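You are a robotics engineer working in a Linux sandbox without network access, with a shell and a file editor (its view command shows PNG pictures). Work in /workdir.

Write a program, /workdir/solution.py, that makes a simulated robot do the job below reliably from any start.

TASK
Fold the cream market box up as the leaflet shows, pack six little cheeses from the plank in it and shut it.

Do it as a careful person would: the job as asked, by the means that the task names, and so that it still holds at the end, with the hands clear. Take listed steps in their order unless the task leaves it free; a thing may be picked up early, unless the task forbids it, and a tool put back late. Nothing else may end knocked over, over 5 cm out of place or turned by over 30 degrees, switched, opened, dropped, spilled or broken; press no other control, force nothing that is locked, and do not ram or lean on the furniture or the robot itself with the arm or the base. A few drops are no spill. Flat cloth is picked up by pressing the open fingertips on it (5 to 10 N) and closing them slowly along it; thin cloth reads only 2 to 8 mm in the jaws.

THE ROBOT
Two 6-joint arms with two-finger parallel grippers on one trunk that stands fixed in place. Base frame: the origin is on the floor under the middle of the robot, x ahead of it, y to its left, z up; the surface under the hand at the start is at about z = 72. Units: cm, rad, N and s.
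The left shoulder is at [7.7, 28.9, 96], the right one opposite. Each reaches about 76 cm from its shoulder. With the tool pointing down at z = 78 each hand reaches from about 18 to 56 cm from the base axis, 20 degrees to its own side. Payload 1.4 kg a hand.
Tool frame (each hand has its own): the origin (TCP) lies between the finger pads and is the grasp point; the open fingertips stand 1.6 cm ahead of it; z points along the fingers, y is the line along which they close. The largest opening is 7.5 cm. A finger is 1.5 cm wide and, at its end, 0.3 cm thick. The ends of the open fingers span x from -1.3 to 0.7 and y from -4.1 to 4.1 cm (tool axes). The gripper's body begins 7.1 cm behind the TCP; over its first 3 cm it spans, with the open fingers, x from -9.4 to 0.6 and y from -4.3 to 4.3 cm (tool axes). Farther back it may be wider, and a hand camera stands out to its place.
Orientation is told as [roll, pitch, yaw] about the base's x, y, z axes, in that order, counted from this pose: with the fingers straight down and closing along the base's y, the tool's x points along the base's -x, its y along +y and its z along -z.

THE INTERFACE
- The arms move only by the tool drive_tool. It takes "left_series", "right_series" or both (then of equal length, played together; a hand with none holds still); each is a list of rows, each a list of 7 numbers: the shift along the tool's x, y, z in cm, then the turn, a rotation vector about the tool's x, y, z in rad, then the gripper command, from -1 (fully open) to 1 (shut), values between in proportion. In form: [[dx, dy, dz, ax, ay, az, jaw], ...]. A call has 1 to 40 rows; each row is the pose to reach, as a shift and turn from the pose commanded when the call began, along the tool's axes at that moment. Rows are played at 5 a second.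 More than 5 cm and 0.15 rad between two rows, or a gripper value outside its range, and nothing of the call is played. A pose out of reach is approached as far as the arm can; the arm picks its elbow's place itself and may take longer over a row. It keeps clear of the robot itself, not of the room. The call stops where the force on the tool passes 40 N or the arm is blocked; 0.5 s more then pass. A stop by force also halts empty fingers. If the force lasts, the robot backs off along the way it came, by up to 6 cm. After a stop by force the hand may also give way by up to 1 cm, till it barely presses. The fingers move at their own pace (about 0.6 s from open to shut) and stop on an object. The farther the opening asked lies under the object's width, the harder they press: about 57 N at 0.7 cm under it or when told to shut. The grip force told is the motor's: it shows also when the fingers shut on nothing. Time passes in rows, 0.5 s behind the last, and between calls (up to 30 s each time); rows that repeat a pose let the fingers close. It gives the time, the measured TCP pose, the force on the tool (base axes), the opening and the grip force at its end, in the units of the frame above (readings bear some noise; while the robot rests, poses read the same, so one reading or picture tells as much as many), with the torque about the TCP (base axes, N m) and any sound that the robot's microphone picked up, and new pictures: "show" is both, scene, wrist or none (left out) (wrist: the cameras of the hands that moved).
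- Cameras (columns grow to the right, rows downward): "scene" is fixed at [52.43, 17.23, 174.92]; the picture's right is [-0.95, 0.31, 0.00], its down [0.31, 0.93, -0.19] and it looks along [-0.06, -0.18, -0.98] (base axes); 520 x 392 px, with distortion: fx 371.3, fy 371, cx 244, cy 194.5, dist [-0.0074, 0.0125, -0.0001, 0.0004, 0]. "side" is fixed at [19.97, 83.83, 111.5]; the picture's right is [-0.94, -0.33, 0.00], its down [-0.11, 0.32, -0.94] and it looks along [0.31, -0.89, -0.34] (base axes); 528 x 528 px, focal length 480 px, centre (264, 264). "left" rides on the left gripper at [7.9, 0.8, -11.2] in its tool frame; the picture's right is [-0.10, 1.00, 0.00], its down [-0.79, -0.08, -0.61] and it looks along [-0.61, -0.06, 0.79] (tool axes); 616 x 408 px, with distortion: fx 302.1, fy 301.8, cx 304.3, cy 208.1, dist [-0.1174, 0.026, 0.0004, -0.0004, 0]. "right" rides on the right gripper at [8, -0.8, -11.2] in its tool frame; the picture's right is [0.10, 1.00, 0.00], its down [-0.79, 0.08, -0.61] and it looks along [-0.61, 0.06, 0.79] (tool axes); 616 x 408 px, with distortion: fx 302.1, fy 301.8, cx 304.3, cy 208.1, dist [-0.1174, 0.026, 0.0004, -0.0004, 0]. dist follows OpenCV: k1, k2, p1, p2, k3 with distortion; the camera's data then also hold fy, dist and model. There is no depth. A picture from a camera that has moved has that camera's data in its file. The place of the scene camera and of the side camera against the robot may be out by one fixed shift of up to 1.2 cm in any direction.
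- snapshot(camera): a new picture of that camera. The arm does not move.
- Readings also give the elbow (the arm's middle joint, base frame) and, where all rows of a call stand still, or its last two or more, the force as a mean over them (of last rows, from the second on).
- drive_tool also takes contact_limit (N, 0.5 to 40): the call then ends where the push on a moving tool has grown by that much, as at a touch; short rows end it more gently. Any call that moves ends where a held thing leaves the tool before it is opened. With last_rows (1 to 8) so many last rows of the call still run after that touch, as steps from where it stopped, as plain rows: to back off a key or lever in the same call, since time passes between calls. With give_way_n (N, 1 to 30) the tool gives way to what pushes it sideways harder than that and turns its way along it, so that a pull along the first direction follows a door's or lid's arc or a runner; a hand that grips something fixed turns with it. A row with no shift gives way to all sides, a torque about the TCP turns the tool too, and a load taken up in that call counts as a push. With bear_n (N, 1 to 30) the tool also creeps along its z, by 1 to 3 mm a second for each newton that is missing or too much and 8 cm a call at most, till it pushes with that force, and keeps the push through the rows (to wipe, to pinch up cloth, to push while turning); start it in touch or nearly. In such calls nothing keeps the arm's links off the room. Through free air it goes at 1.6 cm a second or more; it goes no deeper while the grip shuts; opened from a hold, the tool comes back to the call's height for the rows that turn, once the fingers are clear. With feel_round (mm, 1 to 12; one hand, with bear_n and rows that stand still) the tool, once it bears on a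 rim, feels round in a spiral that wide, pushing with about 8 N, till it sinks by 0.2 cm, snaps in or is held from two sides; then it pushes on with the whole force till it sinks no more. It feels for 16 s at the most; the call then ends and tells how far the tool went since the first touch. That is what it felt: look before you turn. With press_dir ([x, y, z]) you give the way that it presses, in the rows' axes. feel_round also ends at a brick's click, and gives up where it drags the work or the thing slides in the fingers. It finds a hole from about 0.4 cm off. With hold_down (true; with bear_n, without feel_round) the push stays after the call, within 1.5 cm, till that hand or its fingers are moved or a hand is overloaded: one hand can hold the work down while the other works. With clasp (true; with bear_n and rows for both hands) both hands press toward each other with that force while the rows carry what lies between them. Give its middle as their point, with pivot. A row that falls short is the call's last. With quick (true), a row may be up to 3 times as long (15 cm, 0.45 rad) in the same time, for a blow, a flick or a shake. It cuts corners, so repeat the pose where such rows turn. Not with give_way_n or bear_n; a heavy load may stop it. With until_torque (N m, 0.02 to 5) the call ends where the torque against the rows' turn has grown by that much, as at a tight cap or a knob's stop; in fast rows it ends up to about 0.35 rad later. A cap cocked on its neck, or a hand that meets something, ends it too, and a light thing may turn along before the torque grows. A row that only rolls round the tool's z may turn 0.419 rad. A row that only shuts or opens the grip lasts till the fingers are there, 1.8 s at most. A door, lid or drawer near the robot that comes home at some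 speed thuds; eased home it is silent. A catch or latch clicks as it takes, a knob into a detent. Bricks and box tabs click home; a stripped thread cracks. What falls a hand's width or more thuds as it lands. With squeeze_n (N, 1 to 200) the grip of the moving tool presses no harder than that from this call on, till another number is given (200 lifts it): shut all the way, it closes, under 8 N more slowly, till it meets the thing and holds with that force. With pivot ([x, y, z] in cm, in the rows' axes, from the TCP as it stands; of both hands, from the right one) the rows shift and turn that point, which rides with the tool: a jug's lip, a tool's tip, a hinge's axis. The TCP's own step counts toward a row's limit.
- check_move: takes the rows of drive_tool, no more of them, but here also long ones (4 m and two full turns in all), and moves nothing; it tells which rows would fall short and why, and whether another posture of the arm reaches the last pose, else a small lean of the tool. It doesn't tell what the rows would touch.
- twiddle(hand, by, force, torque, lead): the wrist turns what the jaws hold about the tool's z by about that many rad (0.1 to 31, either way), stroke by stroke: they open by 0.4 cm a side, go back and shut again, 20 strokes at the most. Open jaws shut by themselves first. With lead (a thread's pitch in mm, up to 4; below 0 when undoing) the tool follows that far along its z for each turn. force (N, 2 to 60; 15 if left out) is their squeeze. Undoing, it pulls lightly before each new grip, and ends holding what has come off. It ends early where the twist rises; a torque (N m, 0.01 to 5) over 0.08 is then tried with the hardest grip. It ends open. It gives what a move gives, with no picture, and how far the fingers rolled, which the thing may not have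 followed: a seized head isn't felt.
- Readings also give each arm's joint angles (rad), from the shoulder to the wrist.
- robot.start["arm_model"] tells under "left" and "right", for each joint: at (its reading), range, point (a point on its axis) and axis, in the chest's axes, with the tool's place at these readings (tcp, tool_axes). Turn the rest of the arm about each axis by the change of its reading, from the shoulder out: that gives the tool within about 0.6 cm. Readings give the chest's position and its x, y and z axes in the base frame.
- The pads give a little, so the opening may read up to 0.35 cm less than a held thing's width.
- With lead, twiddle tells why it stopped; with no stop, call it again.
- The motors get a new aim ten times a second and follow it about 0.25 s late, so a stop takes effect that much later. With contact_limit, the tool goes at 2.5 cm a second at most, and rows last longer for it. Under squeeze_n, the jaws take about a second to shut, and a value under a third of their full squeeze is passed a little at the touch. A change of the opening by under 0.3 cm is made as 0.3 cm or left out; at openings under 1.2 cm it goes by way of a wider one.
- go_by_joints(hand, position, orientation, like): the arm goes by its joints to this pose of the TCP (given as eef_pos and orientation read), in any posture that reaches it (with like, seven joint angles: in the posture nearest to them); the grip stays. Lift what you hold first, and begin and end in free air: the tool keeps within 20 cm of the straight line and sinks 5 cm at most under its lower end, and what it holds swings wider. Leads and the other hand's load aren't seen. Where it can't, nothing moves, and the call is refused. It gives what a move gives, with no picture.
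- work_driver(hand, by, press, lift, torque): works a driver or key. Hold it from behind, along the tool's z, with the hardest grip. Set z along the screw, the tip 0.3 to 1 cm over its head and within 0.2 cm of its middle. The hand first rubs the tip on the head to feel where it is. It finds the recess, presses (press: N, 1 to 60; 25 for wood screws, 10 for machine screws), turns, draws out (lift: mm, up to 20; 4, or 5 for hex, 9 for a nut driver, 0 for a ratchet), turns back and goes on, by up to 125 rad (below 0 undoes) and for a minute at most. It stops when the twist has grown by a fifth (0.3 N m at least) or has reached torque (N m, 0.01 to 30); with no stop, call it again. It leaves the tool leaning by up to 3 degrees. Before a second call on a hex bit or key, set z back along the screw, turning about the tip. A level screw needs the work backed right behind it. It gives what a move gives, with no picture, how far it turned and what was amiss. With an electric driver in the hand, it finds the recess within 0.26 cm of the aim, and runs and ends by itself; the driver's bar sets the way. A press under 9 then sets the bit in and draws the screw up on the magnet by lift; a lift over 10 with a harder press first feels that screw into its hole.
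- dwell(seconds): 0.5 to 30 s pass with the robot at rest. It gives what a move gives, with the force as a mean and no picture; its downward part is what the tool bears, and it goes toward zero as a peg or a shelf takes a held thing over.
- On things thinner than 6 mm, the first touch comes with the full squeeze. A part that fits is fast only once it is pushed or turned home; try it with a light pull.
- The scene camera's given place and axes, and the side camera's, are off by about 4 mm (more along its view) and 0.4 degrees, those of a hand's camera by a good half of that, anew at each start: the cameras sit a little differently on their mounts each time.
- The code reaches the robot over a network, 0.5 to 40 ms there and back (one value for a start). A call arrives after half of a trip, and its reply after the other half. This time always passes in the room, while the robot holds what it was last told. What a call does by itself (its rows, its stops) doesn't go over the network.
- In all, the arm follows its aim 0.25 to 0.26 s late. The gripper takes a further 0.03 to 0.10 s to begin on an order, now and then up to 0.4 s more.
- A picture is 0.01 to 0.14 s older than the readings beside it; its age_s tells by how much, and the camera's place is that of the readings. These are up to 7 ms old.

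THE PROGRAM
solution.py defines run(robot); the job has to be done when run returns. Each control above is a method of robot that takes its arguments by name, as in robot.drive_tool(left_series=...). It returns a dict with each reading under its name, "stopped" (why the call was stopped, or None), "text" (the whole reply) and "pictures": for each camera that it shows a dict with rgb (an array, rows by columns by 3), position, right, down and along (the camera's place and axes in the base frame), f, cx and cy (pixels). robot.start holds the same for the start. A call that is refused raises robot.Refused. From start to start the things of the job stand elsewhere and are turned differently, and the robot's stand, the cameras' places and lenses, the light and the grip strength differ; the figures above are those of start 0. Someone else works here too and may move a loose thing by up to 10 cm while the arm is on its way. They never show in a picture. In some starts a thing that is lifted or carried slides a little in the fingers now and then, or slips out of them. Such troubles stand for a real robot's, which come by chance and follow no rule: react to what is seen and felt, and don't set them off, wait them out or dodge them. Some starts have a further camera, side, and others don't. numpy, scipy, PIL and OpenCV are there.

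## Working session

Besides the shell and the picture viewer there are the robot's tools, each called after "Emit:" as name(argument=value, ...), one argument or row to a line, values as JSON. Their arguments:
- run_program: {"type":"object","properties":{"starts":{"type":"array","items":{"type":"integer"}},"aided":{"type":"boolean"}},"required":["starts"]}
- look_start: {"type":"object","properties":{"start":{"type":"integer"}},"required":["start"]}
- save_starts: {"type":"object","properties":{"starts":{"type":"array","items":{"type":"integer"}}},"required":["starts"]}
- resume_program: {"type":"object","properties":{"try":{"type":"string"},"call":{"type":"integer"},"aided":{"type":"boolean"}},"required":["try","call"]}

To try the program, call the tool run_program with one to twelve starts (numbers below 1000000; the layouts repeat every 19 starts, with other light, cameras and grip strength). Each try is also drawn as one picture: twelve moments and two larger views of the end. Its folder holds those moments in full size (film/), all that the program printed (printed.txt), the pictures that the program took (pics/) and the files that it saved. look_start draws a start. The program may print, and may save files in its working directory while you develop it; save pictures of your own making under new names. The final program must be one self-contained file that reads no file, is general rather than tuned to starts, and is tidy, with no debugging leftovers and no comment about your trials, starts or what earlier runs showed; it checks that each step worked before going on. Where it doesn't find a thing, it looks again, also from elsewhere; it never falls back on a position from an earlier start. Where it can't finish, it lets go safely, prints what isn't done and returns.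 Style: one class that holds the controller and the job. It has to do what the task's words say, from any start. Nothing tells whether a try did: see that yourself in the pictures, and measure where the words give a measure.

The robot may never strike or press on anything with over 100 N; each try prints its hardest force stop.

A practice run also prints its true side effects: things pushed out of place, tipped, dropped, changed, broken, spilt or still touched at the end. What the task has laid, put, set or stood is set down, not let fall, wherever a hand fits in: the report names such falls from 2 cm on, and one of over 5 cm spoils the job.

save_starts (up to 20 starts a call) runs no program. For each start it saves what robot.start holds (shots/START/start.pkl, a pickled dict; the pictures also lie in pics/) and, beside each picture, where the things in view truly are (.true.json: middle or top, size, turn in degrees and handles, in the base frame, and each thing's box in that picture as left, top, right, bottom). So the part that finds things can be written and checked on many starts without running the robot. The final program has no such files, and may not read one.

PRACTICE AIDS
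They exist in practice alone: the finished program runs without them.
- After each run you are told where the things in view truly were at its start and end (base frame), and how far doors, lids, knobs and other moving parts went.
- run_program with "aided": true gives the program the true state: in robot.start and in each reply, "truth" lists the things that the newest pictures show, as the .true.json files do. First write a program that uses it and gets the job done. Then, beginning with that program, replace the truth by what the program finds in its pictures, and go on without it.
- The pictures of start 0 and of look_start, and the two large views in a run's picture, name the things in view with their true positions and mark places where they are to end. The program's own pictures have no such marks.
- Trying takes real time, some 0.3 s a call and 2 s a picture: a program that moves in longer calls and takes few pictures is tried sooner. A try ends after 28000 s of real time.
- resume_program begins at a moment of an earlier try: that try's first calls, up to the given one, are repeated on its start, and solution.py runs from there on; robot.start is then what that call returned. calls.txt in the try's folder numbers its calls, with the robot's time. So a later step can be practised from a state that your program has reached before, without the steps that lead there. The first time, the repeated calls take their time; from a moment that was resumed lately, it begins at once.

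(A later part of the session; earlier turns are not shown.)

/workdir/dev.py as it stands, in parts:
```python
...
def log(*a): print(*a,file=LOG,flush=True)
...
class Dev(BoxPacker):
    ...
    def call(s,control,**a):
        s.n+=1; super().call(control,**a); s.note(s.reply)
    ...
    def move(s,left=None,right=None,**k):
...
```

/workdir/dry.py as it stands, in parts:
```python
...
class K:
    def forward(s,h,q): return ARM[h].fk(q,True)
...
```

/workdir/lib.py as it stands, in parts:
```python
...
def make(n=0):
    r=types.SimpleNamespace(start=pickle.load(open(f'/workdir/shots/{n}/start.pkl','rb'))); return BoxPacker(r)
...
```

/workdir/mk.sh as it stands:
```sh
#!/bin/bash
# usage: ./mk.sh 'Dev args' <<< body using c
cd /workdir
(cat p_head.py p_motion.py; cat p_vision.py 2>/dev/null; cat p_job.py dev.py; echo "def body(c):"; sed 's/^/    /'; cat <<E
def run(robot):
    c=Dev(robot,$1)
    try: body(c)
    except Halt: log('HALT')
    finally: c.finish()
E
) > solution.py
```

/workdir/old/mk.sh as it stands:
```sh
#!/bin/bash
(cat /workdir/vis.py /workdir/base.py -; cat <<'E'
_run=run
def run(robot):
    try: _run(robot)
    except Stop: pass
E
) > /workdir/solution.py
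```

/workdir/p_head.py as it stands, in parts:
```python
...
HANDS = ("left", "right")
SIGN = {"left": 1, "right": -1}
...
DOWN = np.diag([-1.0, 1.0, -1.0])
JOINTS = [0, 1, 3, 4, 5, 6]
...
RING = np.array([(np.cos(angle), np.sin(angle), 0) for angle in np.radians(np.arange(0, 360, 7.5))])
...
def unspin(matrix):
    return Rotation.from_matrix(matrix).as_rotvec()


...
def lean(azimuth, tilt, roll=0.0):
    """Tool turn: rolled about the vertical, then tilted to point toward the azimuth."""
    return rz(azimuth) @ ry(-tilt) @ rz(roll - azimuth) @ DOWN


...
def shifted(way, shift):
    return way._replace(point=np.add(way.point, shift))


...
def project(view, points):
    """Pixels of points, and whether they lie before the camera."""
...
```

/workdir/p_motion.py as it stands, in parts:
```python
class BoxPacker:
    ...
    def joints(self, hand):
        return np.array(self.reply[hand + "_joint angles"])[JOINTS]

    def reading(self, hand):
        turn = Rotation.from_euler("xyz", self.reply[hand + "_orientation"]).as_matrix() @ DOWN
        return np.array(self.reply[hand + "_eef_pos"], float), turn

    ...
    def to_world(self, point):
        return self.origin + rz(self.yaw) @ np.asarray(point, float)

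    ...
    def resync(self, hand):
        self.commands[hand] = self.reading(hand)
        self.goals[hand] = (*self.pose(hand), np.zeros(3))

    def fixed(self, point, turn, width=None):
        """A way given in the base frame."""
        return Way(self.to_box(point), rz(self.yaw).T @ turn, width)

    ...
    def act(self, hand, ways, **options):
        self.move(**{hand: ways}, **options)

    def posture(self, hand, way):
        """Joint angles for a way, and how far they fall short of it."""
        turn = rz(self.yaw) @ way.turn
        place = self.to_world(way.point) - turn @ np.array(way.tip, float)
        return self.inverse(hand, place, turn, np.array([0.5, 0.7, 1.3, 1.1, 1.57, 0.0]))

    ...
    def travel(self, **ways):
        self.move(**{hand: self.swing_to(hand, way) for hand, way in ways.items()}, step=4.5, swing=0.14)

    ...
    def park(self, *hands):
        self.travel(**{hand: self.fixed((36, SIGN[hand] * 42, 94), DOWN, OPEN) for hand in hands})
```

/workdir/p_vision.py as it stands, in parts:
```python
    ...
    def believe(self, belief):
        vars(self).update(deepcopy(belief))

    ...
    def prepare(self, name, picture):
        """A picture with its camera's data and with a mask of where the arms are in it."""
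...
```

```bash
cd /workdir && for s in 6 8 13; do echo "--- $s"; sed -n '/== shut/,$p' runs/065_start$s/log.txt | cut -c1-190 ; done
```

```text
--- 6
== shut the lid t=657
325 approach+3 r(-7.0 -5.2 10.3) d(-0.2 -0.2 0.1) F(-1 -1 0) B(0.4 -0.2)+0  
327   look approach+4 0.96/518 moved(-0.1 0 -0.1) B(0.5 -0.2)+1 WT=79-8 IW=100+9 LFE=90+6 
328 take+7 r(-6.7 -4.9 3.5) d(0.1 0.1 0.3) F(0 0 0) B(0.5 -0.2)+1  
329 pinch+1 r(-6.8 -4.9 3.4) d(0 0.1 0.2) F(0 0 1) w0.87 B(0.4 -0.2)+1  
330 hold+5 r(-6.9 -4.9 3.4) d(0 0.1 0.1) F(2 1 2) w0.87 B(0.4 -0.2)+1  
331 carry+5 r(-7.2 -4.9 3.2) d(-0.4 0.1 0) F(-2 -1 0) w0.87 B(-0.2 -0.1)+0  
332 approach+3 l(21.5 16.3 11.4) d(0 0.3 0.2) F(1 1 0) B(0.1 -0.1)+0  
335   look approach+4 0.96/496 moved(-0.2 0.1 -0.1) B(0.3 -0.3)+0 WT=78-7 IW=102+7 LFE=90+6 
336 shut+18 l(21.5 9.3 6.3) d(0.1 0.1 0.3) F(-2 1 2) B(0.3 -0.3)+0  
337 shut+19 l(13.1 8.7 14.4) d(0.2 0.2 -0.6) F(2 1 -1) B(0.3 -0.3)+0 L=5 
338 release+5 r(-6.9 -4.9 6.9) d(-0.1 0.1 -0.4) F(0 0 0) B(0.3 -0.3)+0  
341   look shut+22 0.93/627 moved(0 0 -0.1) B(0.3 -0.3)+0 WT=78-10 IW=101+9 F?0.4 IW?0.4 
342 shut+23 r(-7.4 0.1 3.3) d(-0.1 0.1 0.3) F(-3 -1 1) B(0.3 -0.3)+0  
343 shut+24 l(3.5 0.1 13.4) d(-0.2 0.1 0.1) F(5 -1 0) B(0.1 -2.5)-6 L=26 
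346   look shut+27 0.94/547 moved(0.9 -2.1 -7.0) B(0.5 -0.2)+1 WT=78-10 IW=101+8 LFE=90+5 
347 shut+28 l(1.0 0 9.1) d(-0.3 0 0.2) F(0 1 2) B(0.4 -0.2)+0 L=60 
348 shut+29 r(-8.6 0.1 7.0) d(0.2 0.1 0) F(1 0 -2) B(0.4 -0.2)+0  
351   look shut+32 0.90/466 moved(0 0 0.1) B(0.5 -0.2)+0 WT=78-9 IW=101+8 LFE=90+5 
352 shut+33 l(0.5 0.1 8.4) d(0.1 0.1 0) F(1 0 1) B(0.5 -0.2)+0 L=66 BW=90 
353 shut+34 r(-5.5 0 6.1) d(-0.1 0 0.1) F(-2 0 0) B(0.5 -0.2)+0 LF=105 
354 shut+35 l(0 0.2 7.1) d(0 0.2 -0.3) F(0 0 3) B(0.5 -0.2)+0 L=76 
355 shut+36 l(-0.1 0.6 5.8) d(0.1 0.6 -0.8) F(0 -1 6) B(0.5 -0.2)+0 L=87 LF=92 
356 shut+37 r(-9.0 -11.9 8.9) d(0 0.1 -0.1) F(1 1 -1) B(0.5 -0.2)+0 L=91 LF=90 
357 shut+38 l(-0.7 1.0 4.9) d(0.2 1.0 -0.4) F(1 6 10) B(0.5 -0.2)+0  
359 shut+40 l(-0.6 0.1 11.2) d(-0.2 0.1 -0.4) F(0 1 0) B(0.4 -0.4)+0 LF=86 BW=88 
360 survey+2 l(5.3 29.3 18.9) d(-0.1 -0.2 -0.1) F(0 0 0) r(-16.2 -16.7 18.7) d(-0.1 0.1 -0.3) F(0 1 0) B(0.4 -0.4)+0 RLW=88 
363   look survey+3 0.99/573 moved(0.2 0 0.4) B(0.2 -0.3)-0 WT=78-10 RS=90+4 RLW=88+5 IW=101+9 
END real 1592 robot 722 08:47:47
--- 8
== shut the lid t=673
331 approach+3 r(-7.2 -5.9 9.6) d(-0.5 -0.9 -0.6) F(-1 -1 0) B(0.2 -0.7)-2  
333   look approach+4 0.99/537 moved(0 0 0) B(0.2 -0.7)-2 WT=80-7 IW=99+6 LFE=90-4 
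334 take+7 r(-7.3 -5.6 2.9) d(-0.5 -0.6 -0.3) F(0 -1 1) B(0.2 -0.7)-2  
335 pinch+1 r(-7.2 -5.7 2.6) d(-0.4 -0.7 -0.6) F(1 0 1) w0.88 B(-0.1 -0.8)-3  
336 hold+5 r(-7.2 -5.6 2.7) d(-0.4 -0.6 -0.5) F(0 -1 0) w0.88 B(-0.1 -0.8)-3  
337 carry+5 r(-8.0 -5.2 2.6) d(-1.1 -0.2 -0.6) F(-2 -1 0) w0.88 B(-1.6 -0.1)-2  
338 approach+3 l(21.9 16.0 11.6) d(0.5 0 0.5) F(1 0 0) B(-0.8 -0.6)-1  
341   look approach+4 0.97/501 moved(-0.5 0 -0.2) B(-0.4 -0.8)-1 WT=80-7 IW=100+4 LFE=90-4 IW?0.4 
342 shut+18 l(21.7 9.3 6.6) d(0.2 0.1 0.6) F(1 0 0) B(-0.4 -0.8)-1  
343 shut+19 l(13.4 8.6 14.9) d(0.5 0.1 -0.1) F(1 0 -3) B(-0.4 -0.8)-1 L=5 
344 release+5 r(-7.5 -6.3 5.5) d(-0.7 -0.4 -1.2) F(-1 -1 -1) B(-0.4 -0.8)-1  
347   look shut+22 0.96/719 moved(-0.2 -0.1 0.1) B(-0.2 -0.9)-1 WT=80-10 IW=100+7 
348 shut+23 r(-8.0 -0.3 2.5) d(-0.7 -0.3 -0.5) F(0 0 0) B(-0.2 -0.9)-1  
349 shut+24 l(3.7 -0.2 13.5) d(0 -0.2 0.2) F(1 0 0) B(-1.2 -3.2)-8 L=22 
352   look shut+27 0.66/411 moved(-0.3 -1.2 -7.4) B(-0.1 -2.3)-1 WT=80-8 IW=100+6 L=22+4 LFE=90-4 RFE=90-6 F?0.4 LS?0.5 RFE?0.4 LBE?0.2 WT?0.5 LLW?0.4 slow 4
353 shut+28 l(1.5 -0.2 9.1) d(0.2 -0.2 0.1) F(1 0 1) B(-0.1 -2.3)-1 L=59 
354 shut+29 r(-9.5 -0.5 6.1) d(-0.7 -0.5 -0.9) F(2 0 -1) B(-0.1 -2.3)-1  
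357   look shut+32 0.82/497 moved(0.8 -1.2 0.2) B(-0.3 -0.8)-1 WT=80-8 IW=100+6 LLW=91-4 LFE=90-5 RFE=90-5 LFE?0.4 
358 shut+33 l(0.8 -0.1 8.5) d(0.4 -0.1 0.1) F(1 0 2) B(-0.3 -0.9)-1 L=64 BW=90 
359 shut+34 r(-6.3 -0.5 5.6) d(-0.9 -0.5 -0.3) F(-4 -1 4) B(-0.2 -0.9)-1 LF=90 
360 shut+35 l(1.2 -0.4 8.2) d(1.1 -0.4 0.7) F(2 2 8) B(-0.2 -0.9)-1  
361 shut+36 l(1.2 -0.3 7.2) d(1.4 -0.3 0.6) F(2 1 8) B(-0.2 -0.9)-1 L=71 LF=95 
362 shut+37 r(-9.4 -12.3 8.5) d(-0.4 -0.3 -0.5) F(1 1 0) B(-0.2 -0.9)-1 LBE=90 
363 shut+38 l(1.2 -0.8 7.1) d(2.1 -0.8 1.8) F(1 5 11) B(-0.2 -1.0)-1  
365 shut+40 l(-0.2 -0.1 11.6) d(0.2 -0.1 -0.1) F(1 -1 0) B(-0.2 -1.0)-1 L=61 LF=74 
366 survey+2 l(6.8 28.8 18.6) d(-0.2 -0.3 -0.4) F(-1 0 -1) r(-15.0 -17.1 18.7) d(-0.2 0 -0.3) F(-1 -1 0) B(-0.2 -1.0)-1  
369   look survey+3 0.80/603 moved(-0.4 1.2 1.2) B(-0.4 -2.3)-2 LLW=91-4 RFE=90-5 WT=80-8 RS=89-16 IW=99+7 
END real 1693 robot 742 08:49:58
--- 13
== shut the lid t=684
339 approach+3 r(-7.1 -5.6 9.4) d(-0.4 -0.6 -0.8) F(-1 1 0) B(0 0.1)+0  
341   look approach+4 0.88/584 moved(-0.1 0 -0.1) B(0 0.1)+0 RFE=90-4 WT=84-50 IW=95+9 IW?0.3 
342 take+7 r(-7.2 -5.5 2.9) d(-0.5 -0.5 -0.3) F(-1 -1 3) B(0 0.1)+0  
343 pinch+1 r(-7.0 -5.4 3.0) d(-0.2 -0.4 -0.2) F(0 0 3) w0.87 B(-0.1 0.1)-1  
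344 hold+5 r(-7.1 -5.4 3.0) d(-0.3 -0.4 -0.2) F(1 0 5) w0.87 B(-0.1 0.1)-1  
345 carry+5 r(-8.0 -5.2 2.9) d(-1.1 -0.2 -0.3) F(-4 0 3) w0.87 B(-1.3 0.6)+0  
346 approach+3 l(21.5 15.6 11.7) d(0 -0.4 0.5) F(0 0 1) B(-0.3 0.3)-1  
349   look approach+4 0.92/526 moved(-0.4 0.1 -0.5) B(-0.1 0.1)-0 RFE=90-4 WT=84-49 IW=97+7 IW?0.5 
350 shut+18 l(21.7 8.8 6.7) d(0.2 -0.4 0.7) F(-1 0 -1) B(-0.1 0.1)-0  
351 shut+19 l(13.0 8.3 15.0) d(0.1 -0.2 0) F(3 0 -1) B(-0.1 0.1)-0 L=6 
352 release+5 r(-7.7 -5.9 5.7) d(-1.0 -0.2 -1.2) F(-1 0 0) B(-0.1 0)-0  
355   look shut+22 0.87/770 moved(-0.1 -0.1 0) B(0 0)+0 RFE=90-4 WT=83-48 IW=96+7 IW?0.3 slow 3
356 shut+23 r(-8.0 -0.5 2.2) d(-0.7 -0.5 -0.8) F(-2 0 1) B(0 0)+0  
357 shut+24 l(3.3 -0.1 13.9) d(-0.3 -0.1 0.6) F(2 0 -1) B(-0.9 -2.8)-8 L=23 
360   look shut+27 0.88/531 moved(0.5 -3.0 -7.8) B(0.1 0.1)-0 IW=96+8 WT=83-47 RFE=90-5 RFE?0.2 IW?0.5 
361 shut+28 l(1.0 -0.3 10.0) d(-0.3 -0.3 1.1) F(0 0 2) B(0.1 0.1)-0 L=54 
362 shut+29 r(-9.4 -0.4 6.0) d(-0.6 -0.4 -1.0) F(1 0 -1) B(0.1 0.1)-0  
365   look shut+32 0.85/448 moved(0.1 0 0.2) B(0.1 0.1)-0 WT=83-46 IW=96+10 RFE=90-5 LFE=90+38 RFE?0.2 IW?0.4 slow 5
366 shut+33 l(0.4 -0.1 9.2) d(0 -0.1 0.8) F(0 0 3) B(0.1 0.1)-0 L=62 
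367 shut+34 r(-6.3 -0.3 5.6) d(-1.0 -0.3 -0.4) F(-7 -1 5) B(0.2 0)-0 LF=84 
368 shut+35 l(0.7 -0.5 8.8) d(0.7 -0.5 1.3) F(1 2 6) B(0.2 0)-0  
369 shut+36 l(1.2 -0.7 8.4) d(1.5 -0.7 1.8) F(2 4 10) B(0.2 0)-0 L=70 LF=76 BW=84 
370 shut+37 r(-9.4 -12.4 8.3) d(-0.4 -0.4 -0.7) F(-1 1 0) B(0.2 0)-0 L=83 LF=53 BW=90 
371 shut+38 l(-0.5 0.1 5.8) d(0.3 0.1 0.5) F(1 2 7) B(0.2 0)-0 LF=38 
373 shut+40 l(-0.6 -0.1 12.1) d(-0.2 -0.1 0.4) F(-1 0 -1) B(0.2 0)-0 LF=55 L=62 
374 survey+2 l(7.1 29.5 19.0) d(0.3 -0.4 0) F(0 -1 -1) r(-14.9 -16.6 18.3) d(-0.4 0 -0.7) F(0 0 -2) B(0.2 0)-0  
377   look survey+3 0.75/444 moved(0.4 0.2 -0.3) B(-0.3 0)-0 RFE=90-5 WT=83-47 IW=96+10 BW?0.4 L?0.5 
END real 1700 robot 759 08:49:08
```

```bash
cd /workdir && cat lib.py; cat replay.py | head -60; cat tile.py; ls runs/065_start3/ runs/065_start3/pics | tail -20
```

```text
import os,pickle,types
_d=os.getcwd(); os.chdir('/workdir/tmp')
exec(''.join(open('/workdir/'+f).read() for f in('p_head.py','p_motion.py','p_vision.py','p_job.py') if os.path.exists('/workdir/'+f)))
os.chdir(_d); np.set_printoptions(precision=2,suppress=True,linewidth=200)
def make(n=0):
    r=types.SimpleNamespace(start=pickle.load(open(f'/workdir/shots/{n}/start.pkl','rb'))); return BoxPacker(r)
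def margin(c,h,ways,full=False):
    """smallest joint margin in degrees (negative: out of reach)"""
    arm=c.arms[h]; rng=arm['range'].copy(); wide=rng+np.array([-.7,.7]); wide[2,0]=.03; arm['range']=wide; worst=(999,)
    for w in ways:
        R=rz(c.yaw)@w.turn; p=c.to_world(w.point)-R@np.array(w.tip)
        s=arm['points'][0]; q=np.array([.5,.9,1.1,1.3,1.57,0]); best=None
        for q0 in(-.6,0,.6):
            q[0]=q0; qq,e=c.inverse(h,p,R,q.copy()); m=np.degrees(np.minimum(qq-rng[:,0],rng[:,1]-qq)); m[2]=np.degrees(rng[2,1]-qq[2]) if qq[2]>.1 else -1
            v=(m.min() if e<.1 else -90,int(m.argmin()),qq)
            if best is None or v[0]>best[0]: best=v
            if v[0]>0: break
        if best[0]<worst[0]: worst=best
    arm['range']=rng
    return worst if full else '%4.0f:%d'%worst[:2]
"""replay.py RUNDIR [n ...]: runs the estimator over the recorded looks of an aided run; draws the listed ones"""
import sys,time,glob
exec(open('/workdir/lib.py').read())
KNOWN={0:dict(left=[0.07,-0.64,1.02,-0.59,-0.67,-1.93],right=[-0.16,2.25,-3.37,4.19,2.87,-2.42]),5:dict(left=[0.52,-0.25,0.41,0.07,1.08,0.11],right=[0.07,0.76,-0.67,1.7,2.53,2.69])}
def f1(v): return '('+' '.join('%.1f'%x for x in v)+')'
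def f2(v): return '('+' '.join('%.2f'%x for x in v)+')'
def short(k): return ''.join(x[0] for x in k.split()).upper()
def draw(c,views,H=330):
    found,change,hits=c.debug; row=[]; k=0
    for v,m in zip(views,found):
        z=2 if v.name in HANDS else 3
        im=cv2.resize(np.clip(v.image,0,255).astype(np.uint8),None,fx=z,fy=z,interpolation=cv2.INTER_CUBIC)
        cs,_=cv2.findContours(cv2.resize(v.hidden,None,fx=z,fy=z,interpolation=0),cv2.RETR_LIST,1); cv2.drawContours(im,cs,-1,(0,160,255),1)
        P=m.pixels+m.normals*(m.motion@change)[:,None]
        for p,h in zip(P,hits[k:]): cv2.circle(im,tuple(np.round((p+.5)*z-.5).astype(int)),3,(0,200,0) if h else (255,0,0),-1)
        k+=len(P)
        if v.name in HANDS: im=im[::-1,::-1]
        else:
            p=(project(v,c.to_world((5,0,0))[None])[0][0]*z).astype(int); im=np.pad(im,((400,400),(400,400),(0,0)))[p[1]+70:p[1]+730,p[0]+70:p[0]+730]
        row.append(cv2.resize(im,(im.shape[1]*H//im.shape[0],H),interpolation=cv2.INTER_AREA))
    return np.hstack(row)
def save(out):
    W=max(o.shape[1] for o in out); cv2.imwrite('/workdir/tmp/t.png',np.vstack([np.pad(o,((0,0),(0,W-o.shape[1]),(0,0))) for o in out])[...,::-1])
if __name__=='__main__':
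    d=glob.glob('/workdir/runs/'+sys.argv[1]+'*')[0]; n=int(d.split('start')[1]); show=list(map(int,sys.argv[2:]))
    c=make(n%19); K=make(n%19); out=[]; last=None
    for h in HANDS: K.offsets[h]=np.radians(KNOWN[n][h])
    for s in pickle.load(open(d+'/shots.pkl','rb')):
        c.reply=K.reply=s['reply']; t0=time.time()
        truth=np.array([*s['box']['centre'][:2],s['box']['yaw']+90]); K.origin[:2]=truth[:2]; K.yaw=truth[2]
        if last is not None:
            c.origin[:2]+=s['origin'][:2]-last[:2]; c.yaw+=s['yaw']-last[2]
        last=truth
        for e in s['events']: getattr(c,e[0])(*e[1:])
        if s['n']>24: c.doubt(.3,1); c.spread[3:17,3:17]+=np.eye(14)*np.radians(1.5)**2
        views=[c.prepare(k,p) for k,p in s['pictures'].items()]
        if s['n']<3: print('search',c.search(views[0],16,np.arange(-45,46,3)))
        elif s['n']<24: c.sight_fingertips(views[0]); c.aim(views[0])
        q=c.fit(views)
        print(s['n'],'%.2f/%d %.1fs'%(q,len(c.debug[2]),time.time()-t0),'box',f2(np.r_[c.origin[:2],c.yaw]-truth),*[h[0]+f2(c.where(h)-K.where(h)) for h in HANDS if K.where(h)[2]<14 or list(s['pictures'])==[h]],
              *['%s=%.0f%+.0f'%(short(k),v,c.angles[k]-v) for k,v in s['seen'].items() if abs(c.angles[k]-v)>2.5])
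        if s['n'] in show: out.append(draw(c,views))
    print({h:np.degrees(c.offsets[h]) for h in HANDS},c.mounts); print([(h[0],f1(m),round(x)) for h,m,x in c.debug_tips])
    if out: save(out)
import sys
from PIL import Image, ImageDraw
# tile.py out cols scale rot files...
out,cols,sc,rot=sys.argv[1],int(sys.argv[2]),float(sys.argv[3]),int(sys.argv[4])
fs=sys.argv[5:]
ims=[Image.open(f).convert('RGB') for f in fs]
ims=[i.rotate(rot,expand=True).resize((int(i.width*sc),int(i.height*sc)),Image.LANCZOS) for i in ims]
w=max(i.width for i in ims);h=max(i.height for i in ims)
W=Image.new('RGB',(w*cols,h*((len(ims)+cols-1)//cols)))
for k,i in enumerate(ims):
    ImageDraw.Draw(i).text((3,3),fs[k].split('/')[-1],fill=(0,255,0))
    W.paste(i,((k%cols)*w,(k//cols)*h))
W.save(out)
484_right.json
484_right.png
486_scene.json
486_scene.png
488_scene.json
488_scene.png
489_right.json
489_right.png
491_scene.json
491_scene.png
493_scene.json
493_scene.png
494_right.json
494_right.png
498_scene.json
498_scene.png
499_left.json
499_left.png
500_right.json
500_right.png
```

```bash
cd /workdir && ls runs/065_start3/pics | grep png | head -12 | tr '\n' ' '; head -8 runs/065_start3/calls.txt; tail -4 runs/065_start3/calls.txt; cat runs/065_start3/pics/500_right.json | head -c 600; tail -3 runs/065_start3/log.txt
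```

```text
000_left.png 000_right.png 000_scene.png 000_side.png 002_scene.png 004_scene.png 005_left.png 007_scene.png 008_left.png 010_scene.png 011_left.png 014_scene.png 1 3.0 s drive_tool
2 3.0 s snapshot
3 7.0 s drive_tool
4 7.0 s snapshot
5 7.0 s snapshot
6 11.1 s drive_tool
7 11.1 s snapshot
8 11.1 s snapshot
468 823.5 s drive_tool
469 823.6 s snapshot
470 823.6 s snapshot
471 823.6 s snapshot
{"position": [26.81, -22.23, 103.67], "right": [-0.9212, 0.3688, -0.1239], "down": [0.2266, 0.7675, 0.5997], "along": [0.3163, 0.5244, -0.7905], "f": 302.1, "cx": 304.3, "cy": 208.1, "fy": 301.8, "dist": [-0.1174, 0.026, 0.0004, -0.0004, 0], "model": "radial", "age_s": 0.037}471   look survey+3 0.97/537 moved(0 0 0) B(-0.1 -0.6)-1 WT=79-16 
HALT
END real 1683 robot 824 08:49:48
```

```bash
cd /workdir && cat > rec.py <<'E'
"""recorded looks of a run: load(run) -> shots; restore(shot) -> (controller, views)"""
import sys,time,glob,json
exec(open('/workdir/lib.py').read())
def f1(v): return '('+' '.join('%.1f'%x for x in v)+')'
def f2(v): return '('+' '.join('%.2f'%x for x in v)+')'
def short(k): return ''.join(x[0] for x in k.split()).upper()
def load(run):
    d=glob.glob('/workdir/runs/'+run)[0]
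    calls=[int(l.split()[0]) for l in open(d+'/calls.txt') if 'snapshot' in l]
    files=[f for f in sorted(glob.glob(d+'/pics/*.png')) if not os.path.basename(f).startswith('000')]
    files=dict(zip(calls[::-1],files[::-1])); S=pickle.load(open(d+'/shots.pkl','rb'))
    for s in S: s['files']=[(k,files[n]) for k,n in s['views']]; s['run']=run
    return S
_c=[]
def restore(s):
    if not _c: _c.append(make(0))
    c=_c[0]; c.believe(s['belief']); c.reply=s['reply']; c.eyes=s['eyes']; views=[]
    for k,f in s['files']:
        assert k in f,(k,f)
        p=json.load(open(f[:-3]+'json')); p['rgb']=cv2.imread(f)[...,::-1]; views.append(c.prepare(k,p))
    return c,views
def crop(v,point,cm,size=240,marks=()):
    """picture around a point, so many cm wide, with sets of points drawn in"""
    p=project(v,np.array([point]))[0][0]; r=cm/2*v.focal[0]/np.linalg.norm(point-v.place); z=size/2/r
    M=np.array([[z,0,size/2-z*p[0]],[0,z,size/2-z*p[1]]]); im=cv2.warpAffine(np.clip(v.image,0,255).astype(np.uint8),M,(size,size),flags=cv2.INTER_CUBIC)
    for pts,col in marks:
        for q in project(v,pts)[0]: cv2.circle(im,tuple(np.round(M@(*q,1)).astype(int)),1,col,-1)
    return im[::-1,::-1].copy() if v.name in HANDS else im
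def draw(c,views,H=330):
    found,change,hits=c.debug; row=[]; k=0
    for v,m in zip(views,found):
        z=2 if v.name in HANDS else 3
        im=cv2.resize(np.clip(v.image,0,255).astype(np.uint8),None,fx=z,fy=z,interpolation=cv2.INTER_CUBIC)
        cs,_=cv2.findContours(cv2.resize(v.hidden,None,fx=z,fy=z,interpolation=0),cv2.RETR_LIST,1); cv2.drawContours(im,cs,-1,(0,160,255),1)
        P=m.pixels+m.normals*(m.motion@change)[:,None]
        for p,h in zip(P,hits[k:]): cv2.circle(im,tuple(np.round((p+.5)*z-.5).astype(int)),3,(0,200,0) if h else (255,0,0),-1)
        k+=len(P)
        if v.name in HANDS: im=im[::-1,::-1]
        else:
            p=(project(v,c.to_world((5,0,0))[None])[0][0]*z).astype(int); im=np.pad(im,((400,400),(400,400),(0,0)))[p[1]+70:p[1]+730,p[0]+70:p[0]+730]
        row.append(cv2.resize(im,(im.shape[1]*H//im.shape[0],H),interpolation=cv2.INTER_AREA))
    return np.hstack(row)
def save(out,cols=1,name='t'):
    out=[np.hstack(out[i:i+cols]) for i in range(0,len(out),cols)]
    W=max(o.shape[1] for o in out); cv2.imwrite('/workdir/tmp/%s.png'%name,np.vstack([np.pad(o,((0,0),(0,W-o.shape[1]),(0,0))) for o in out])[...,::-1])
E
cat > tmp/a.py <<'E'
exec(open('/workdir/rec.py').read())
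out=[]
for n in (3,17,18,2,6,13):
    S=[s for s in load('065_start%d'%n) if s['kind']=='cheese']; s=S[1]
    c,views=restore(s); t=min((np.array(x['centre']) for x in s['cheeses']),key=lambda p:np.linalg.norm(p-s['foot']))-(0,0,1.2)
    t[:2]+=c.origin[:2]-s['box']['centre'][:2]
    for v in views: out.append(crop(v,t+(0,0,1.2),14,260,[(t+RING*2.45+(0,0,2.1),(0,255,0)),(t+RING*2.45+(0,0,.15),(255,0,0))]))
save(out,4)
E
python3 tmp/a.py
```

```text
(no output)
```

View /workdir/tmp/t.png

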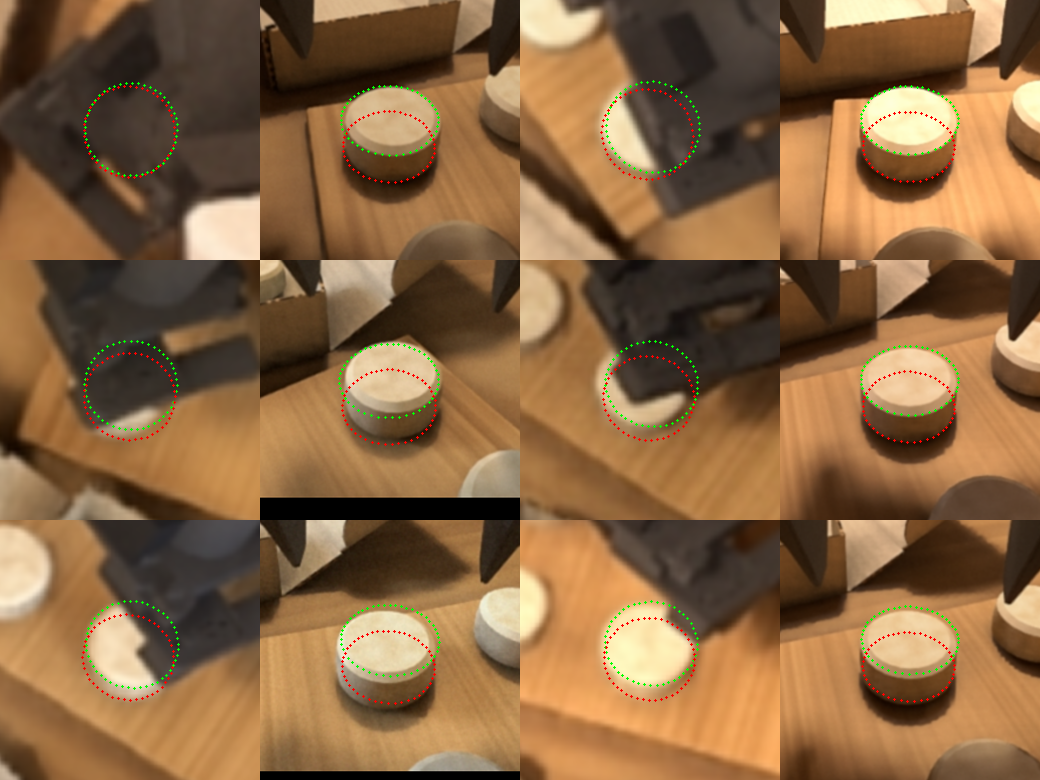

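```bash
cd /workdir && cat > tmp/servo.py <<'E'
exec(open('/workdir/rec.py').read())
import re
c=make(0); data={}
for d in sorted(glob.glob('/workdir/runs/065_*')):
    n=int(d.split('start')[1]); S=pickle.load(open(d+'/state.pkl','rb'))
    lines={int(l.split()[0]):l for l in open(d+'/log.txt') if l[0].isdigit() and ' look ' not in l}
    for k,l in lines.items():
        fn=l.split()[1]
        if '!!' in l or not fn.startswith(('approach','park','calibrate','survey','pack','take_cheese+12','release')): continue
        st=S[k]; prev=S[max(j for j in S if j<k)]
        for h in HANDS:
            if ' %s('%h[0] not in l: continue
            c.arms=st['arms']; c.offsets={x:np.zeros(6) for x in HANDS}; c.reply=st['reply']
            q=c.joints(h); p,R=c.reading(h); pc,Rc=st['commands'][h]
            at,now,pts,ax=c.forward(h,q); J=np.vstack([np.cross(ax,p-pts).T,ax.T])
            e=np.linalg.solve(J,np.r_[p-pc,unspin(R@Rc.T)])
            pp,Rp=prev['commands'][h]
            v=np.linalg.solve(J,np.r_[pc-pp,unspin(Rc@Rp.T)])
            if fn.startswith(('park','calibrate','survey')): v=q-np.array(prev['reply'][h+'_joint angles'])[JOINTS]
            if fn.startswith('release'): v=np.linalg.solve(J,np.r_[0,0,5,0,0,0])
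            # gravity torque proxies: unit mass at hand, forearm, upper arm
            g=np.zeros((3,6)); 
            for m,(x,upto) in enumerate(((p-12*R[:,2],6),((pts[2]+pts[3])/2,3),((pts[1]+pts[2])/2,2))):
                g[m,:upto]=(np.cross(x-pts,[0,0,-.01])*ax).sum(1)[:upto]
            data.setdefault((n,h),[]).append((e,v,g,J,fn))
pickle.dump(data,open('/workdir/tmp/servo.pkl','wb'))
for (n,h),rows in data.items():
    E,V,G,J=(np.array([r[i] for r in rows]) for i in range(4)); out=[];res=np.zeros_like(E)
    for j in range(6):
        A=np.c_[np.tanh(V[:,j]/.03),G[:,0,j]] if j in(1,2,3,4) else np.c_[np.tanh(V[:,j]/.03),np.ones(len(E))]
        x=np.linalg.lstsq(A,E[:,j],rcond=None)[0]; res[:,j]=E[:,j]-A@x; out.append('%5.1f %5.1f|%3.1f'%(1e3*x[0],1e3*x[1],1e3*res[:,j].std()))
    print('%2d%s'%(n,h[0]),len(E),'  '.join(out),' %.2f>%.2f'%tuple(np.sqrt((np.einsum('nij,nj->ni',J[:,:3],X)**2).sum(1).mean()) for X in(E,res)))
E
python3 tmp/servo.py
```

```text
 1l 26  -1.9   2.2|3.9   -6.5  -2.8|9.3   -2.5  -3.6|15.6   -1.4 -54.6|21.8   -3.2 -52.8|3.5   -1.2   7.5|14.3  0.29>0.24
 1r 34  -3.0   2.5|4.5   -2.7  17.9|13.7   -4.2  -6.1|11.4   -6.2 -62.0|15.8    0.2 -43.2|15.2   -2.3   1.4|4.9  0.75>0.64
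10l 23  -2.1  -1.0|1.9   -5.8   1.4|3.7   -4.9   1.0|5.6   -4.3  50.5|6.0   -3.3   6.5|3.8   -4.9  -1.3|5.6  0.28>0.16
10r 48  -1.5   0.2|2.7   -5.6  -2.1|3.3   -4.8  15.5|6.0   -6.0   5.3|5.3   -4.1 -25.6|2.4   -4.2   1.6|3.6  0.30>0.22
11l 23  -3.0   4.0|5.5   -3.7 -11.2|16.3   -5.0  10.4|27.0    1.5  21.5|31.6   -4.3 -13.9|6.1    1.1  10.6|18.7  0.41>0.34
11r 34  -2.1   0.2|2.7   -5.9   3.9|4.5   -2.1  13.9|6.0   -2.6  -9.9|4.7   -5.1 -18.5|3.2   -4.0   0.8|2.8  0.36>0.21
13l 24   0.2   2.5|4.1   -7.2  -8.5|15.7   -4.1   7.7|27.7   -2.3 -37.6|31.3   -2.6  -9.2|8.5    1.3   3.9|20.4  0.44>0.34
13r 36  -3.6   2.5|4.0   -6.1  29.2|10.8   -6.0 -26.0|11.2   -5.8 -160.3|10.9   -1.0 -146.8|13.5    0.2   0.1|5.0  0.76>0.61
16l 20  -1.9  -0.3|3.8  -15.0  -5.4|22.5  -35.6 -56.8|65.0  -63.5 -1112.9|74.9   -2.7 -238.7|10.1   -3.1  -0.4|4.0  2.17>1.99
16r 19  -2.1   1.1|3.3  -10.9   9.4|13.4   -5.5   9.2|11.4   -6.3 -53.7|7.0   -4.1  -8.8|4.3   -3.9   0.5|3.4  0.54>0.44
17l 27  -3.3  -1.6|4.7   -4.5   2.8|12.9   -4.0 -34.2|16.2   -3.1 -13.3|15.1   -3.5 133.0|8.5   -0.5  -6.4|9.0  0.34>0.42
17r 106  -6.4   4.1|3.1   -3.8  41.7|8.1   -1.9 -24.8|8.1  -15.8 -545.5|9.1    2.6 -591.0|12.0    2.6   0.4|4.1  0.71>0.53
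18l 26  -2.4  -0.4|2.4   -4.9   1.5|3.0   -3.8   6.0|3.2   -4.7  -4.1|4.7   -4.1 -10.6|3.8   -2.0   0.1|5.0  0.22>0.15
18r 105  -3.0  -0.6|2.2   -6.3   0.6|3.9   -2.6  11.2|6.2   -5.2   9.4|4.4   -2.8  40.8|2.9   -3.0  -0.8|2.4  0.32>0.13
 2l 24  -2.4  -0.9|3.4   -1.2 -16.7|11.3   -5.4  47.2|12.2   -9.1 -203.7|30.8   -2.4  -3.7|7.5   -2.8   2.4|20.0  0.41>0.52
 2r 47  -2.3   1.4|4.5   -6.0  22.8|10.8   -3.8   3.6|12.0   -3.8  59.3|9.3   -2.3 -15.5|10.8   -3.9  -2.9|5.0  0.65>0.49
 3l 26  -0.9   1.1|3.3   -1.8 -11.1|16.3   -6.7  78.1|23.3   -7.2 -99.9|26.0   -2.0 -72.2|6.2   -3.2   7.2|10.4  0.45>0.60
 3r 105  -6.0   2.0|2.9   -3.4  21.8|5.0    0.2 -25.7|9.1  -22.0 -776.8|12.1    3.2 -547.5|12.2    2.4  -0.1|4.4  0.78>0.66
 6l 23  -1.9   0.0|3.3   -5.7   0.2|4.5   -5.1   4.3|4.1   -4.2 -21.8|7.1   -4.4 -33.9|4.8   -3.0  -0.4|8.3  0.29>0.23
 6r 34  -1.9   0.6|2.5   -6.2   0.4|5.3   -4.4   9.4|8.0   -4.4 -40.2|5.6   -4.6  37.4|2.7   -3.7  -1.2|3.1  0.30>0.19
 8l 23  -2.2  -0.3|3.1   -3.0 -16.0|9.4   -9.5  44.9|12.4   -8.0  -4.3|16.7   -3.5 -38.7|5.3   -3.1   2.7|7.8  0.34>0.40
 8r 34  -6.1   2.5|5.0   -5.4  16.2|7.5   -2.4  -0.5|8.9   -4.9 -168.1|9.5   -1.5 -182.1|12.4    0.9   1.8|6.9  0.73>0.57
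 9l 24  -0.8   7.6|14.1  -10.6  -0.0|44.6  -24.5 -161.8|101.0   36.6 -425.1|164.6    1.4 252.3|44.6    9.2  21.8|47.8  2.68>3.54
 9r 25  -2.7   1.6|2.9   -8.5   8.5|7.3   -8.6   5.8|6.6   -5.7 -95.3|9.8   -2.7 -74.5|8.5   -3.2  -0.5|3.2  0.60>0.43
```

```bash
cd /workdir && ./mk.sh '' <<'E'
def anchor(h):
    p,R=c.commands[h]; t=c.reply['time_s']; before=c.reading(h)[0]
    try:
        c.call('go_by_joints',hand=h,position=list(map(float,p)),orientation=list(map(float,Rotation.from_matrix(R@DOWN.T).as_euler('xyz'))),like=list(c.reply[h+'_joint angles']))
        log('anchor',h,'dt %.1f'%(c.reply['time_s']-t),'moved',c.reading(h)[0]-before,'miss',c.reading(h)[0]-p,np.degrees(unspin(c.reading(h)[1]@R.T)),c.reply['stopped'],c.reply['text'][-200:].replace('\n',' | ') if h=='left' else '')
    except Failed as e: log('anchor refused',e)
for h in HANDS: anchor(h)
c.park(*HANDS); data=[]
rng=np.random.default_rng(1)
for h in HANDS:
    for k in range(22):
        while True:
            w=c.fixed((rng.uniform(32,56),SIGN[h]*rng.uniform(-5,35),rng.uniform(84,92)),lean(rng.uniform(-90,90),rng.uniform(10,45),rng.uniform(-90,90)))
            q,e=c.posture(h,w); r=c.arms[h]['range']
            if e<.05 and min((q-r[:,0]).min(),(r[:,1]-q).min())>.15: break
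        try:
            q0=c.joints(h); c.travel(**{h:w}); data.append((h,q0,c.joints(h),c.reading(h),c.commands[h]))
            q0=c.joints(h); c.act(h,[shifted(w,rng.normal(size=3)*1.2)]); data.append((h,q0,c.joints(h),c.reading(h),c.commands[h]))
        except Failed: anchor(h)
    anchor(h); c.park(h)
pickle.dump((data,c.arms),open('servo.pkl','wb'))
c.travel(right=c.fixed((32,-40,78),DOWN,0))
c.move(right=[c.fixed((32,-40,72),DOWN,0)],step=1)
try: c.move(right=[c.fixed((32,-40,72),DOWN,0)._replace(force=(0,0,-30))]*8+[c.fixed((32,-40,72),DOWN,0)._replace(force=(0,0,-10))])
except Failed as e: log(e)
anchor('right'); log(c.reply['right_force'])
c.resync('right'); anchor('right'); log(c.reply['right_force'])
c.move(right=[c.fixed((32,-40,80),DOWN,0)],step=1); anchor('right')
E
```

```text
(no output)
```

Emit:
run_program(
  starts=[1,6,13],
)

```text
start 1: the program ran to its end; ended at 217 s after 102 calls; force stops 0; side effects: none; picture: runs/066_start1/film.png
truly, at the start (base frame, cm): cream market box middle [44.5, 17.4, 72.1], turned -87.0 degrees; little cheese middle [45.8, -9.4, 74.2], turned -160.0 degrees; cream market box inside top [44.7, 17.4, 72.3], turned -87.0 degrees; little cheese middle [37.6, -9.6, 74.2], turned -57.0 degrees; little cheese middle [46.0, -17.8, 74.2], turned 121.0 degrees; little cheese middle [37.8, -18.0, 74.2], turned -3.0 degrees; little cheese middle [54.0, -9.1, 74.2], turned -54.0 degrees; little cheese middle [54.2, -17.5, 74.2], turned 68.0 degrees; cream market box front wall middle [34.9, 16.9, 72.1], turned to -0.0 degrees (shut 90.0, open 0.0); cream market box wall top middle [32.1, 16.8, 72.1], turned to 0.0 degrees (shut 90.0, open 0.0); cream market box inner wall middle [29.4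, 16.7, 72.1], turned to 0.0 degrees (shut 90.0, open 0.0); cream market box right front ear middle [35.4, 4.8, 72.1], turned to -0.0 degrees (shut 90.0, open 0.0); cream market box right side middle [45.1, 5.3, 72.1], turned to 0.0 degrees (shut 90.0, open 0.0); cream market box left front ear middle [34.2, 29.0, 72.1], turned to -0.0 degrees (shut 90.0, open 0.0); cream market box left side middle [43.9, 29.5, 72.1], turned to -0.0 degrees (shut 90.0, open 0.0); cream market box back wall middle [54.1, 17.9, 72.1], turned to -0.0 degrees (shut 90.0, open 0.0)
truly, at the end (base frame, cm): cream market box middle [44.5, 17.4, 72.1], turned -87.0 degrees; little cheese middle [45.8, -9.4, 74.2], turned -160.0 degrees; cream market box inside top [44.7, 17.4, 72.3], turned -87.0 degrees; little cheese middle [37.6, -9.6, 74.2], turned -57.0 degrees; little cheese middle [46.0, -17.8, 74.2], turned 121.0 degrees; little cheese middle [37.8, -18.0, 74.2], turned -3.0 degrees; little cheese middle [54.0, -9.1, 74.2], turned -54.0 degrees; little cheese middle [54.2, -17.5, 74.2], turned 68.0 degrees; bottled pears jar middle [26.4, -57.5, 68.3], turned 162.0 degrees; bottled pears jar middle [38.1, -57.6, 68.3], turned -160.0 degrees; cream market box left front ear middle [34.2, 29.0, 72.1], turned to -0.0 degrees (shut 90.0, open 0.0); bottled plums jar middle [38.6, -57.0, 100.3], turned 168.0 degrees; cream market box left side middle [43.9, 29.5, 72.1], turned to -0.0 degrees (shut 90.0, open 0.0); bottled pears jar middle [14.3, -57.5, 68.3], turned -155.0 degrees; plank middle [45.9, -13.6, 72.5], turned -88.0 degrees; cream market box left back ear middle [53.5, 29.9, 72.1], turned to 0.0 degrees (shut 90.0, open 0.0)
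truly, parts that move: cream market box front wall turns from 90 (shut) to 0 (open) degrees: -0 at the start, -0 to -0 on the way, -0 at the end; cream market box wall top turns from 90 (shut) to 0 (open) degrees: 0 at the start, 0 to 0 on the way, 0 at the end; cream market box inner wall turns from 90 (shut) to 0 (open) degrees: 0 at the start, 0 to 0 on the way, 0 at the end; cream market box right front ear turns from 90 (shut) to 0 (open) degrees: -0 at the start, -0 to -0 on the way, -0 at the end; cream market box right side turns from 90 (shut) to 0 (open) degrees: 0 at the start, 0 to 0 on the way, 0 at the end; cream market box left front ear turns from 90 (shut) to 0 (open) degrees: -0 at the start, -0 to -0 on the way, -0 at the end; cream market box left side turns from 90 (shut) to 0 (open) degrees: -0 at the start, -0 to -0 on the way, -0 at the end; cream market box back wall turns from 90 (shut) to 0 (open) degrees: -0 at the start, -0 to -0 on the way, -0 at the end

start 6: the program ran to its end; ended at 216 s after 102 calls; force stops 0; side effects: none; picture: runs/066_start6/film.png
truly, at the start (base frame, cm): cream market box middle [46.2, 13.8, 72.1], turned -83.0 degrees; little cheese middle [46.6, -9.3, 74.2], turned -166.0 degrees; cream market box inside top [46.3, 13.8, 72.3], turned -83.0 degrees; little cheese middle [54.1, -18.3, 74.2], turned 62.0 degrees; little cheese middle [46.0, -17.7, 74.2], turned 115.0 degrees; little cheese middle [54.8, -9.9, 74.2], turned -60.0 degrees; little cheese middle [38.4, -8.7, 74.2], turned -63.0 degrees; little cheese middle [37.8, -17.1, 74.2], turned -9.0 degrees; cream market box inner wall middle [31.1, 11.9, 72.1], turned to 0.0 degrees (shut 90.0, open 0.0); cream market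 box wall top middle [33.9, 12.2, 72.1], turned to 0.0 degrees (shut 90.0, open 0.0); cream market box front wall middle [36.6, 12.6, 72.1], turned to -0.0 degrees (shut 90.0, open 0.0); cream market box right front ear middle [38.0, 0.6, 72.1], turned to -0.0 degrees (shut 90.0, open 0.0); plank middle [46.3, -13.5, 72.5], turned -94.0 degrees; cream market box left front ear middle [35.0, 24.6, 72.1], turned to -0.0 degrees (shut 90.0, open 0.0); cream market box right side middle [47.7, 1.8, 72.1], turned to 0.0 degrees (shut 90.0, open 0.0); cream market box left side middle [44.6, 25.8, 72.1], turned to -0.0 degrees (shut 90.0, open 0.0)
truly, at the end (base frame, cm): cream market box middle [46.2, 13.8, 72.1], turned -83.0 degrees; little cheese middle [46.6, -9.3, 74.2], turned -166.0 degrees; cream market box inside top [46.3, 13.8, 72.3], turned -83.0 degrees; little cheese middle [54.1, -18.3, 74.2], turned 62.0 degrees; little cheese middle [46.0, -17.7, 74.2], turned 115.0 degrees; little cheese middle [54.8, -9.9, 74.2], turned -60.0 degrees; little cheese middle [38.4, -8.7, 74.2], turned -63.0 degrees; little cheese middle [37.8, -17.1, 74.2], turned -9.0 degrees; bottled pears jar middle [26.4, -57.5, 68.3], turned 162.0 degrees; bottled pears jar middle [38.1, -57.6, 68.3], turned -160.0 degrees; bottled pears jar middle [14.3, -57.5, 68.3], turned -155.0 degrees; cream market box left front ear middle [35.0, 24.6, 72.1], turned to -0.0 degrees (shut 90.0, open 0.0); cream market box left side middle [44.6, 25.8, 72.1], turned to -0.0 degrees (shut 90.0, open 0.0); plank middle [46.3, -13.5, 72.5], turned -94.0 degrees; cream market box left back ear middle [54.1, 27.0, 72.1], turned to 0.0 degrees (shut 90.0, open 0.0); cream market box front wall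 middle [36.6, 12.6, 72.1], turned to -0.0 degrees (shut 90.0, open 0.0)
truly, parts that move: cream market box inner wall turns from 90 (shut) to 0 (open) degrees: 0 at the start, 0 to 0 on the way, 0 at the end; cream market box wall top turns from 90 (shut) to 0 (open) degrees: 0 at the start, 0 to 0 on the way, 0 at the end; cream market box front wall turns from 90 (shut) to 0 (open) degrees: -0 at the start, -0 to -0 on the way, -0 at the end; cream market box right front ear turns from 90 (shut) to 0 (open) degrees: -0 at the start, -0 to -0 on the way, -0 at the end; cream market box left front ear turns from 90 (shut) to 0 (open) degrees: -0 at the start, -0 to -0 on the way, -0 at the end; cream market box right side turns from 90 (shut) to 0 (open) degrees: 0 at the start, 0 to 0 on the way, 0 at the end; cream market box left side turns from 90 (shut) to 0 (open) degrees: -0 at the start, -0 to -0 on the way, -0 at the end; cream market box left back ear turns from 90 (shut) to 0 (open) degrees: 0 at the start, 0 to 0 on the way, 0 at the end

start 13: the program ran to its end; ended at 219 s after 102 calls; force stops 0; side effects: none; picture: runs/066_start13/film.png
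truly, at the start (base frame, cm): cream market box middle [41.6, 14.1, 72.1], turned -77.0 degrees; little cheese middle [35.7, -17.6, 74.2], turned -6.0 degrees; cream market box inside top [41.8, 14.2, 72.3], turned -77.0 degrees; little cheese middle [43.9, -17.7, 74.2], turned 118.0 degrees; little cheese middle [44.1, -9.3, 74.2], turned -163.0 degrees; little cheese middle [52.3, -9.5, 74.2], turned -57.0 degrees; little cheese middle [35.9, -9.2, 74.2], turned -60.0 degrees; little cheese middle [52.1, -17.9, 74.2], turned 65.0 degrees; cream market box inner wall middle [26.9, 10.7, 72.1], turned to 0.0 degrees (shut 90.0, open 0.0); cream market box wall top middle [29.5, 11.3, 72.1], turned to 0.0 degrees (shut 90.0, open 0.0); cream market box front wall middle [32.3, 12.0, 72.1], turned to -0.0 degrees (shut 90.0, open 0.0); cream market box right front ear middle [34.9, 0.1, 72.1], turned to -0.0 degrees (shut 90.0, open 0.0); plank middle [44.0, -13.5, 72.5], turned -91.0 degrees; cream market box left front ear middle [29.4, 23.7, 72.1], turned to -0.0 degrees (shut 90.0, open 0.0); cream market box right side middle [44.4, 2.3, 72.1], turned to 0.0 degrees (shut 90.0, open 0.0); cream market box left side middle [38.9, 25.9, 72.1], turned to -0.0 degrees (shut 90.0, open 0.0)
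truly, at the end (base frame, cm): cream market box middle [41.6, 14.1, 72.1], turned -77.0 degrees; little cheese middle [35.7, -17.6, 74.2], turned -6.0 degrees; cream market box inside top [41.8, 14.2, 72.3], turned -77.0 degrees; little cheese middle [43.9, -17.7, 74.2], turned 118.0 degrees; little cheese middle [44.1, -9.3, 74.2], turned -163.0 degrees; little cheese middle [52.3, -9.5, 74.2], turned -57.0 degrees; little cheese middle [35.9, -9.2, 74.2], turned -60.0 degrees; little cheese middle [52.1, -17.9, 74.2], turned 65.0 degrees; bottled pears jar middle [26.4, -57.5, 68.3], turned 162.0 degrees; bottled pears jar middle [38.1, -57.6, 68.3], turned -160.0 degrees; bottled plums jar middle [38.6, -57.0, 100.3], turned 168.0 degrees; bottled pears jar middle [14.3, -57.5, 68.3], turned -155.0 degrees; cream market box left side middle [38.9, 25.9, 72.1], turned to -0.0 degrees (shut 90.0, open 0.0); cream market box left back ear middle [48.2, 28.1, 72.1], turned to 0.0 degrees (shut 90.0, open 0.0); plank middle [44.0, -13.5, 72.5], turned -91.0 degrees; cream market box left front ear middle [29.4, 23.7, 72.1], turned to -0.0 degrees (shut 90.0, open 0.0)
truly, parts that move: cream market box inner wall turns from 90 (shut) to 0 (open) degrees: 0 at the start, 0 to 0 on the way, 0 at the end; cream market box wall top turns from 90 (shut) to 0 (open) degrees: 0 at the start, 0 to 0 on the way, 0 at the end; cream market box front wall turns from 90 (shut) to 0 (open) degrees: -0 at the start, -0 to -0 on the way, -0 at the end; cream market box right front ear turns from 90 (shut) to 0 (open) degrees: -0 at the start, -0 to -0 on the way, -0 at the end; cream market box left front ear turns from 90 (shut) to 0 (open) degrees: -0 at the start, -0 to -0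 on the way, -0 at the end; cream market box right side turns from 90 (shut) to 0 (open) degrees: 0 at the start, 0 to 0 on the way, 0 at the end; cream market box left side turns from 90 (shut) to 0 (open) degrees: -0 at the start, -0 to -0 on the way, -0 at the end; cream market box left back ear turns from 90 (shut) to 0 (open) degrees: 0 at the start, 0 to 0 on the way, 0 at the end
```

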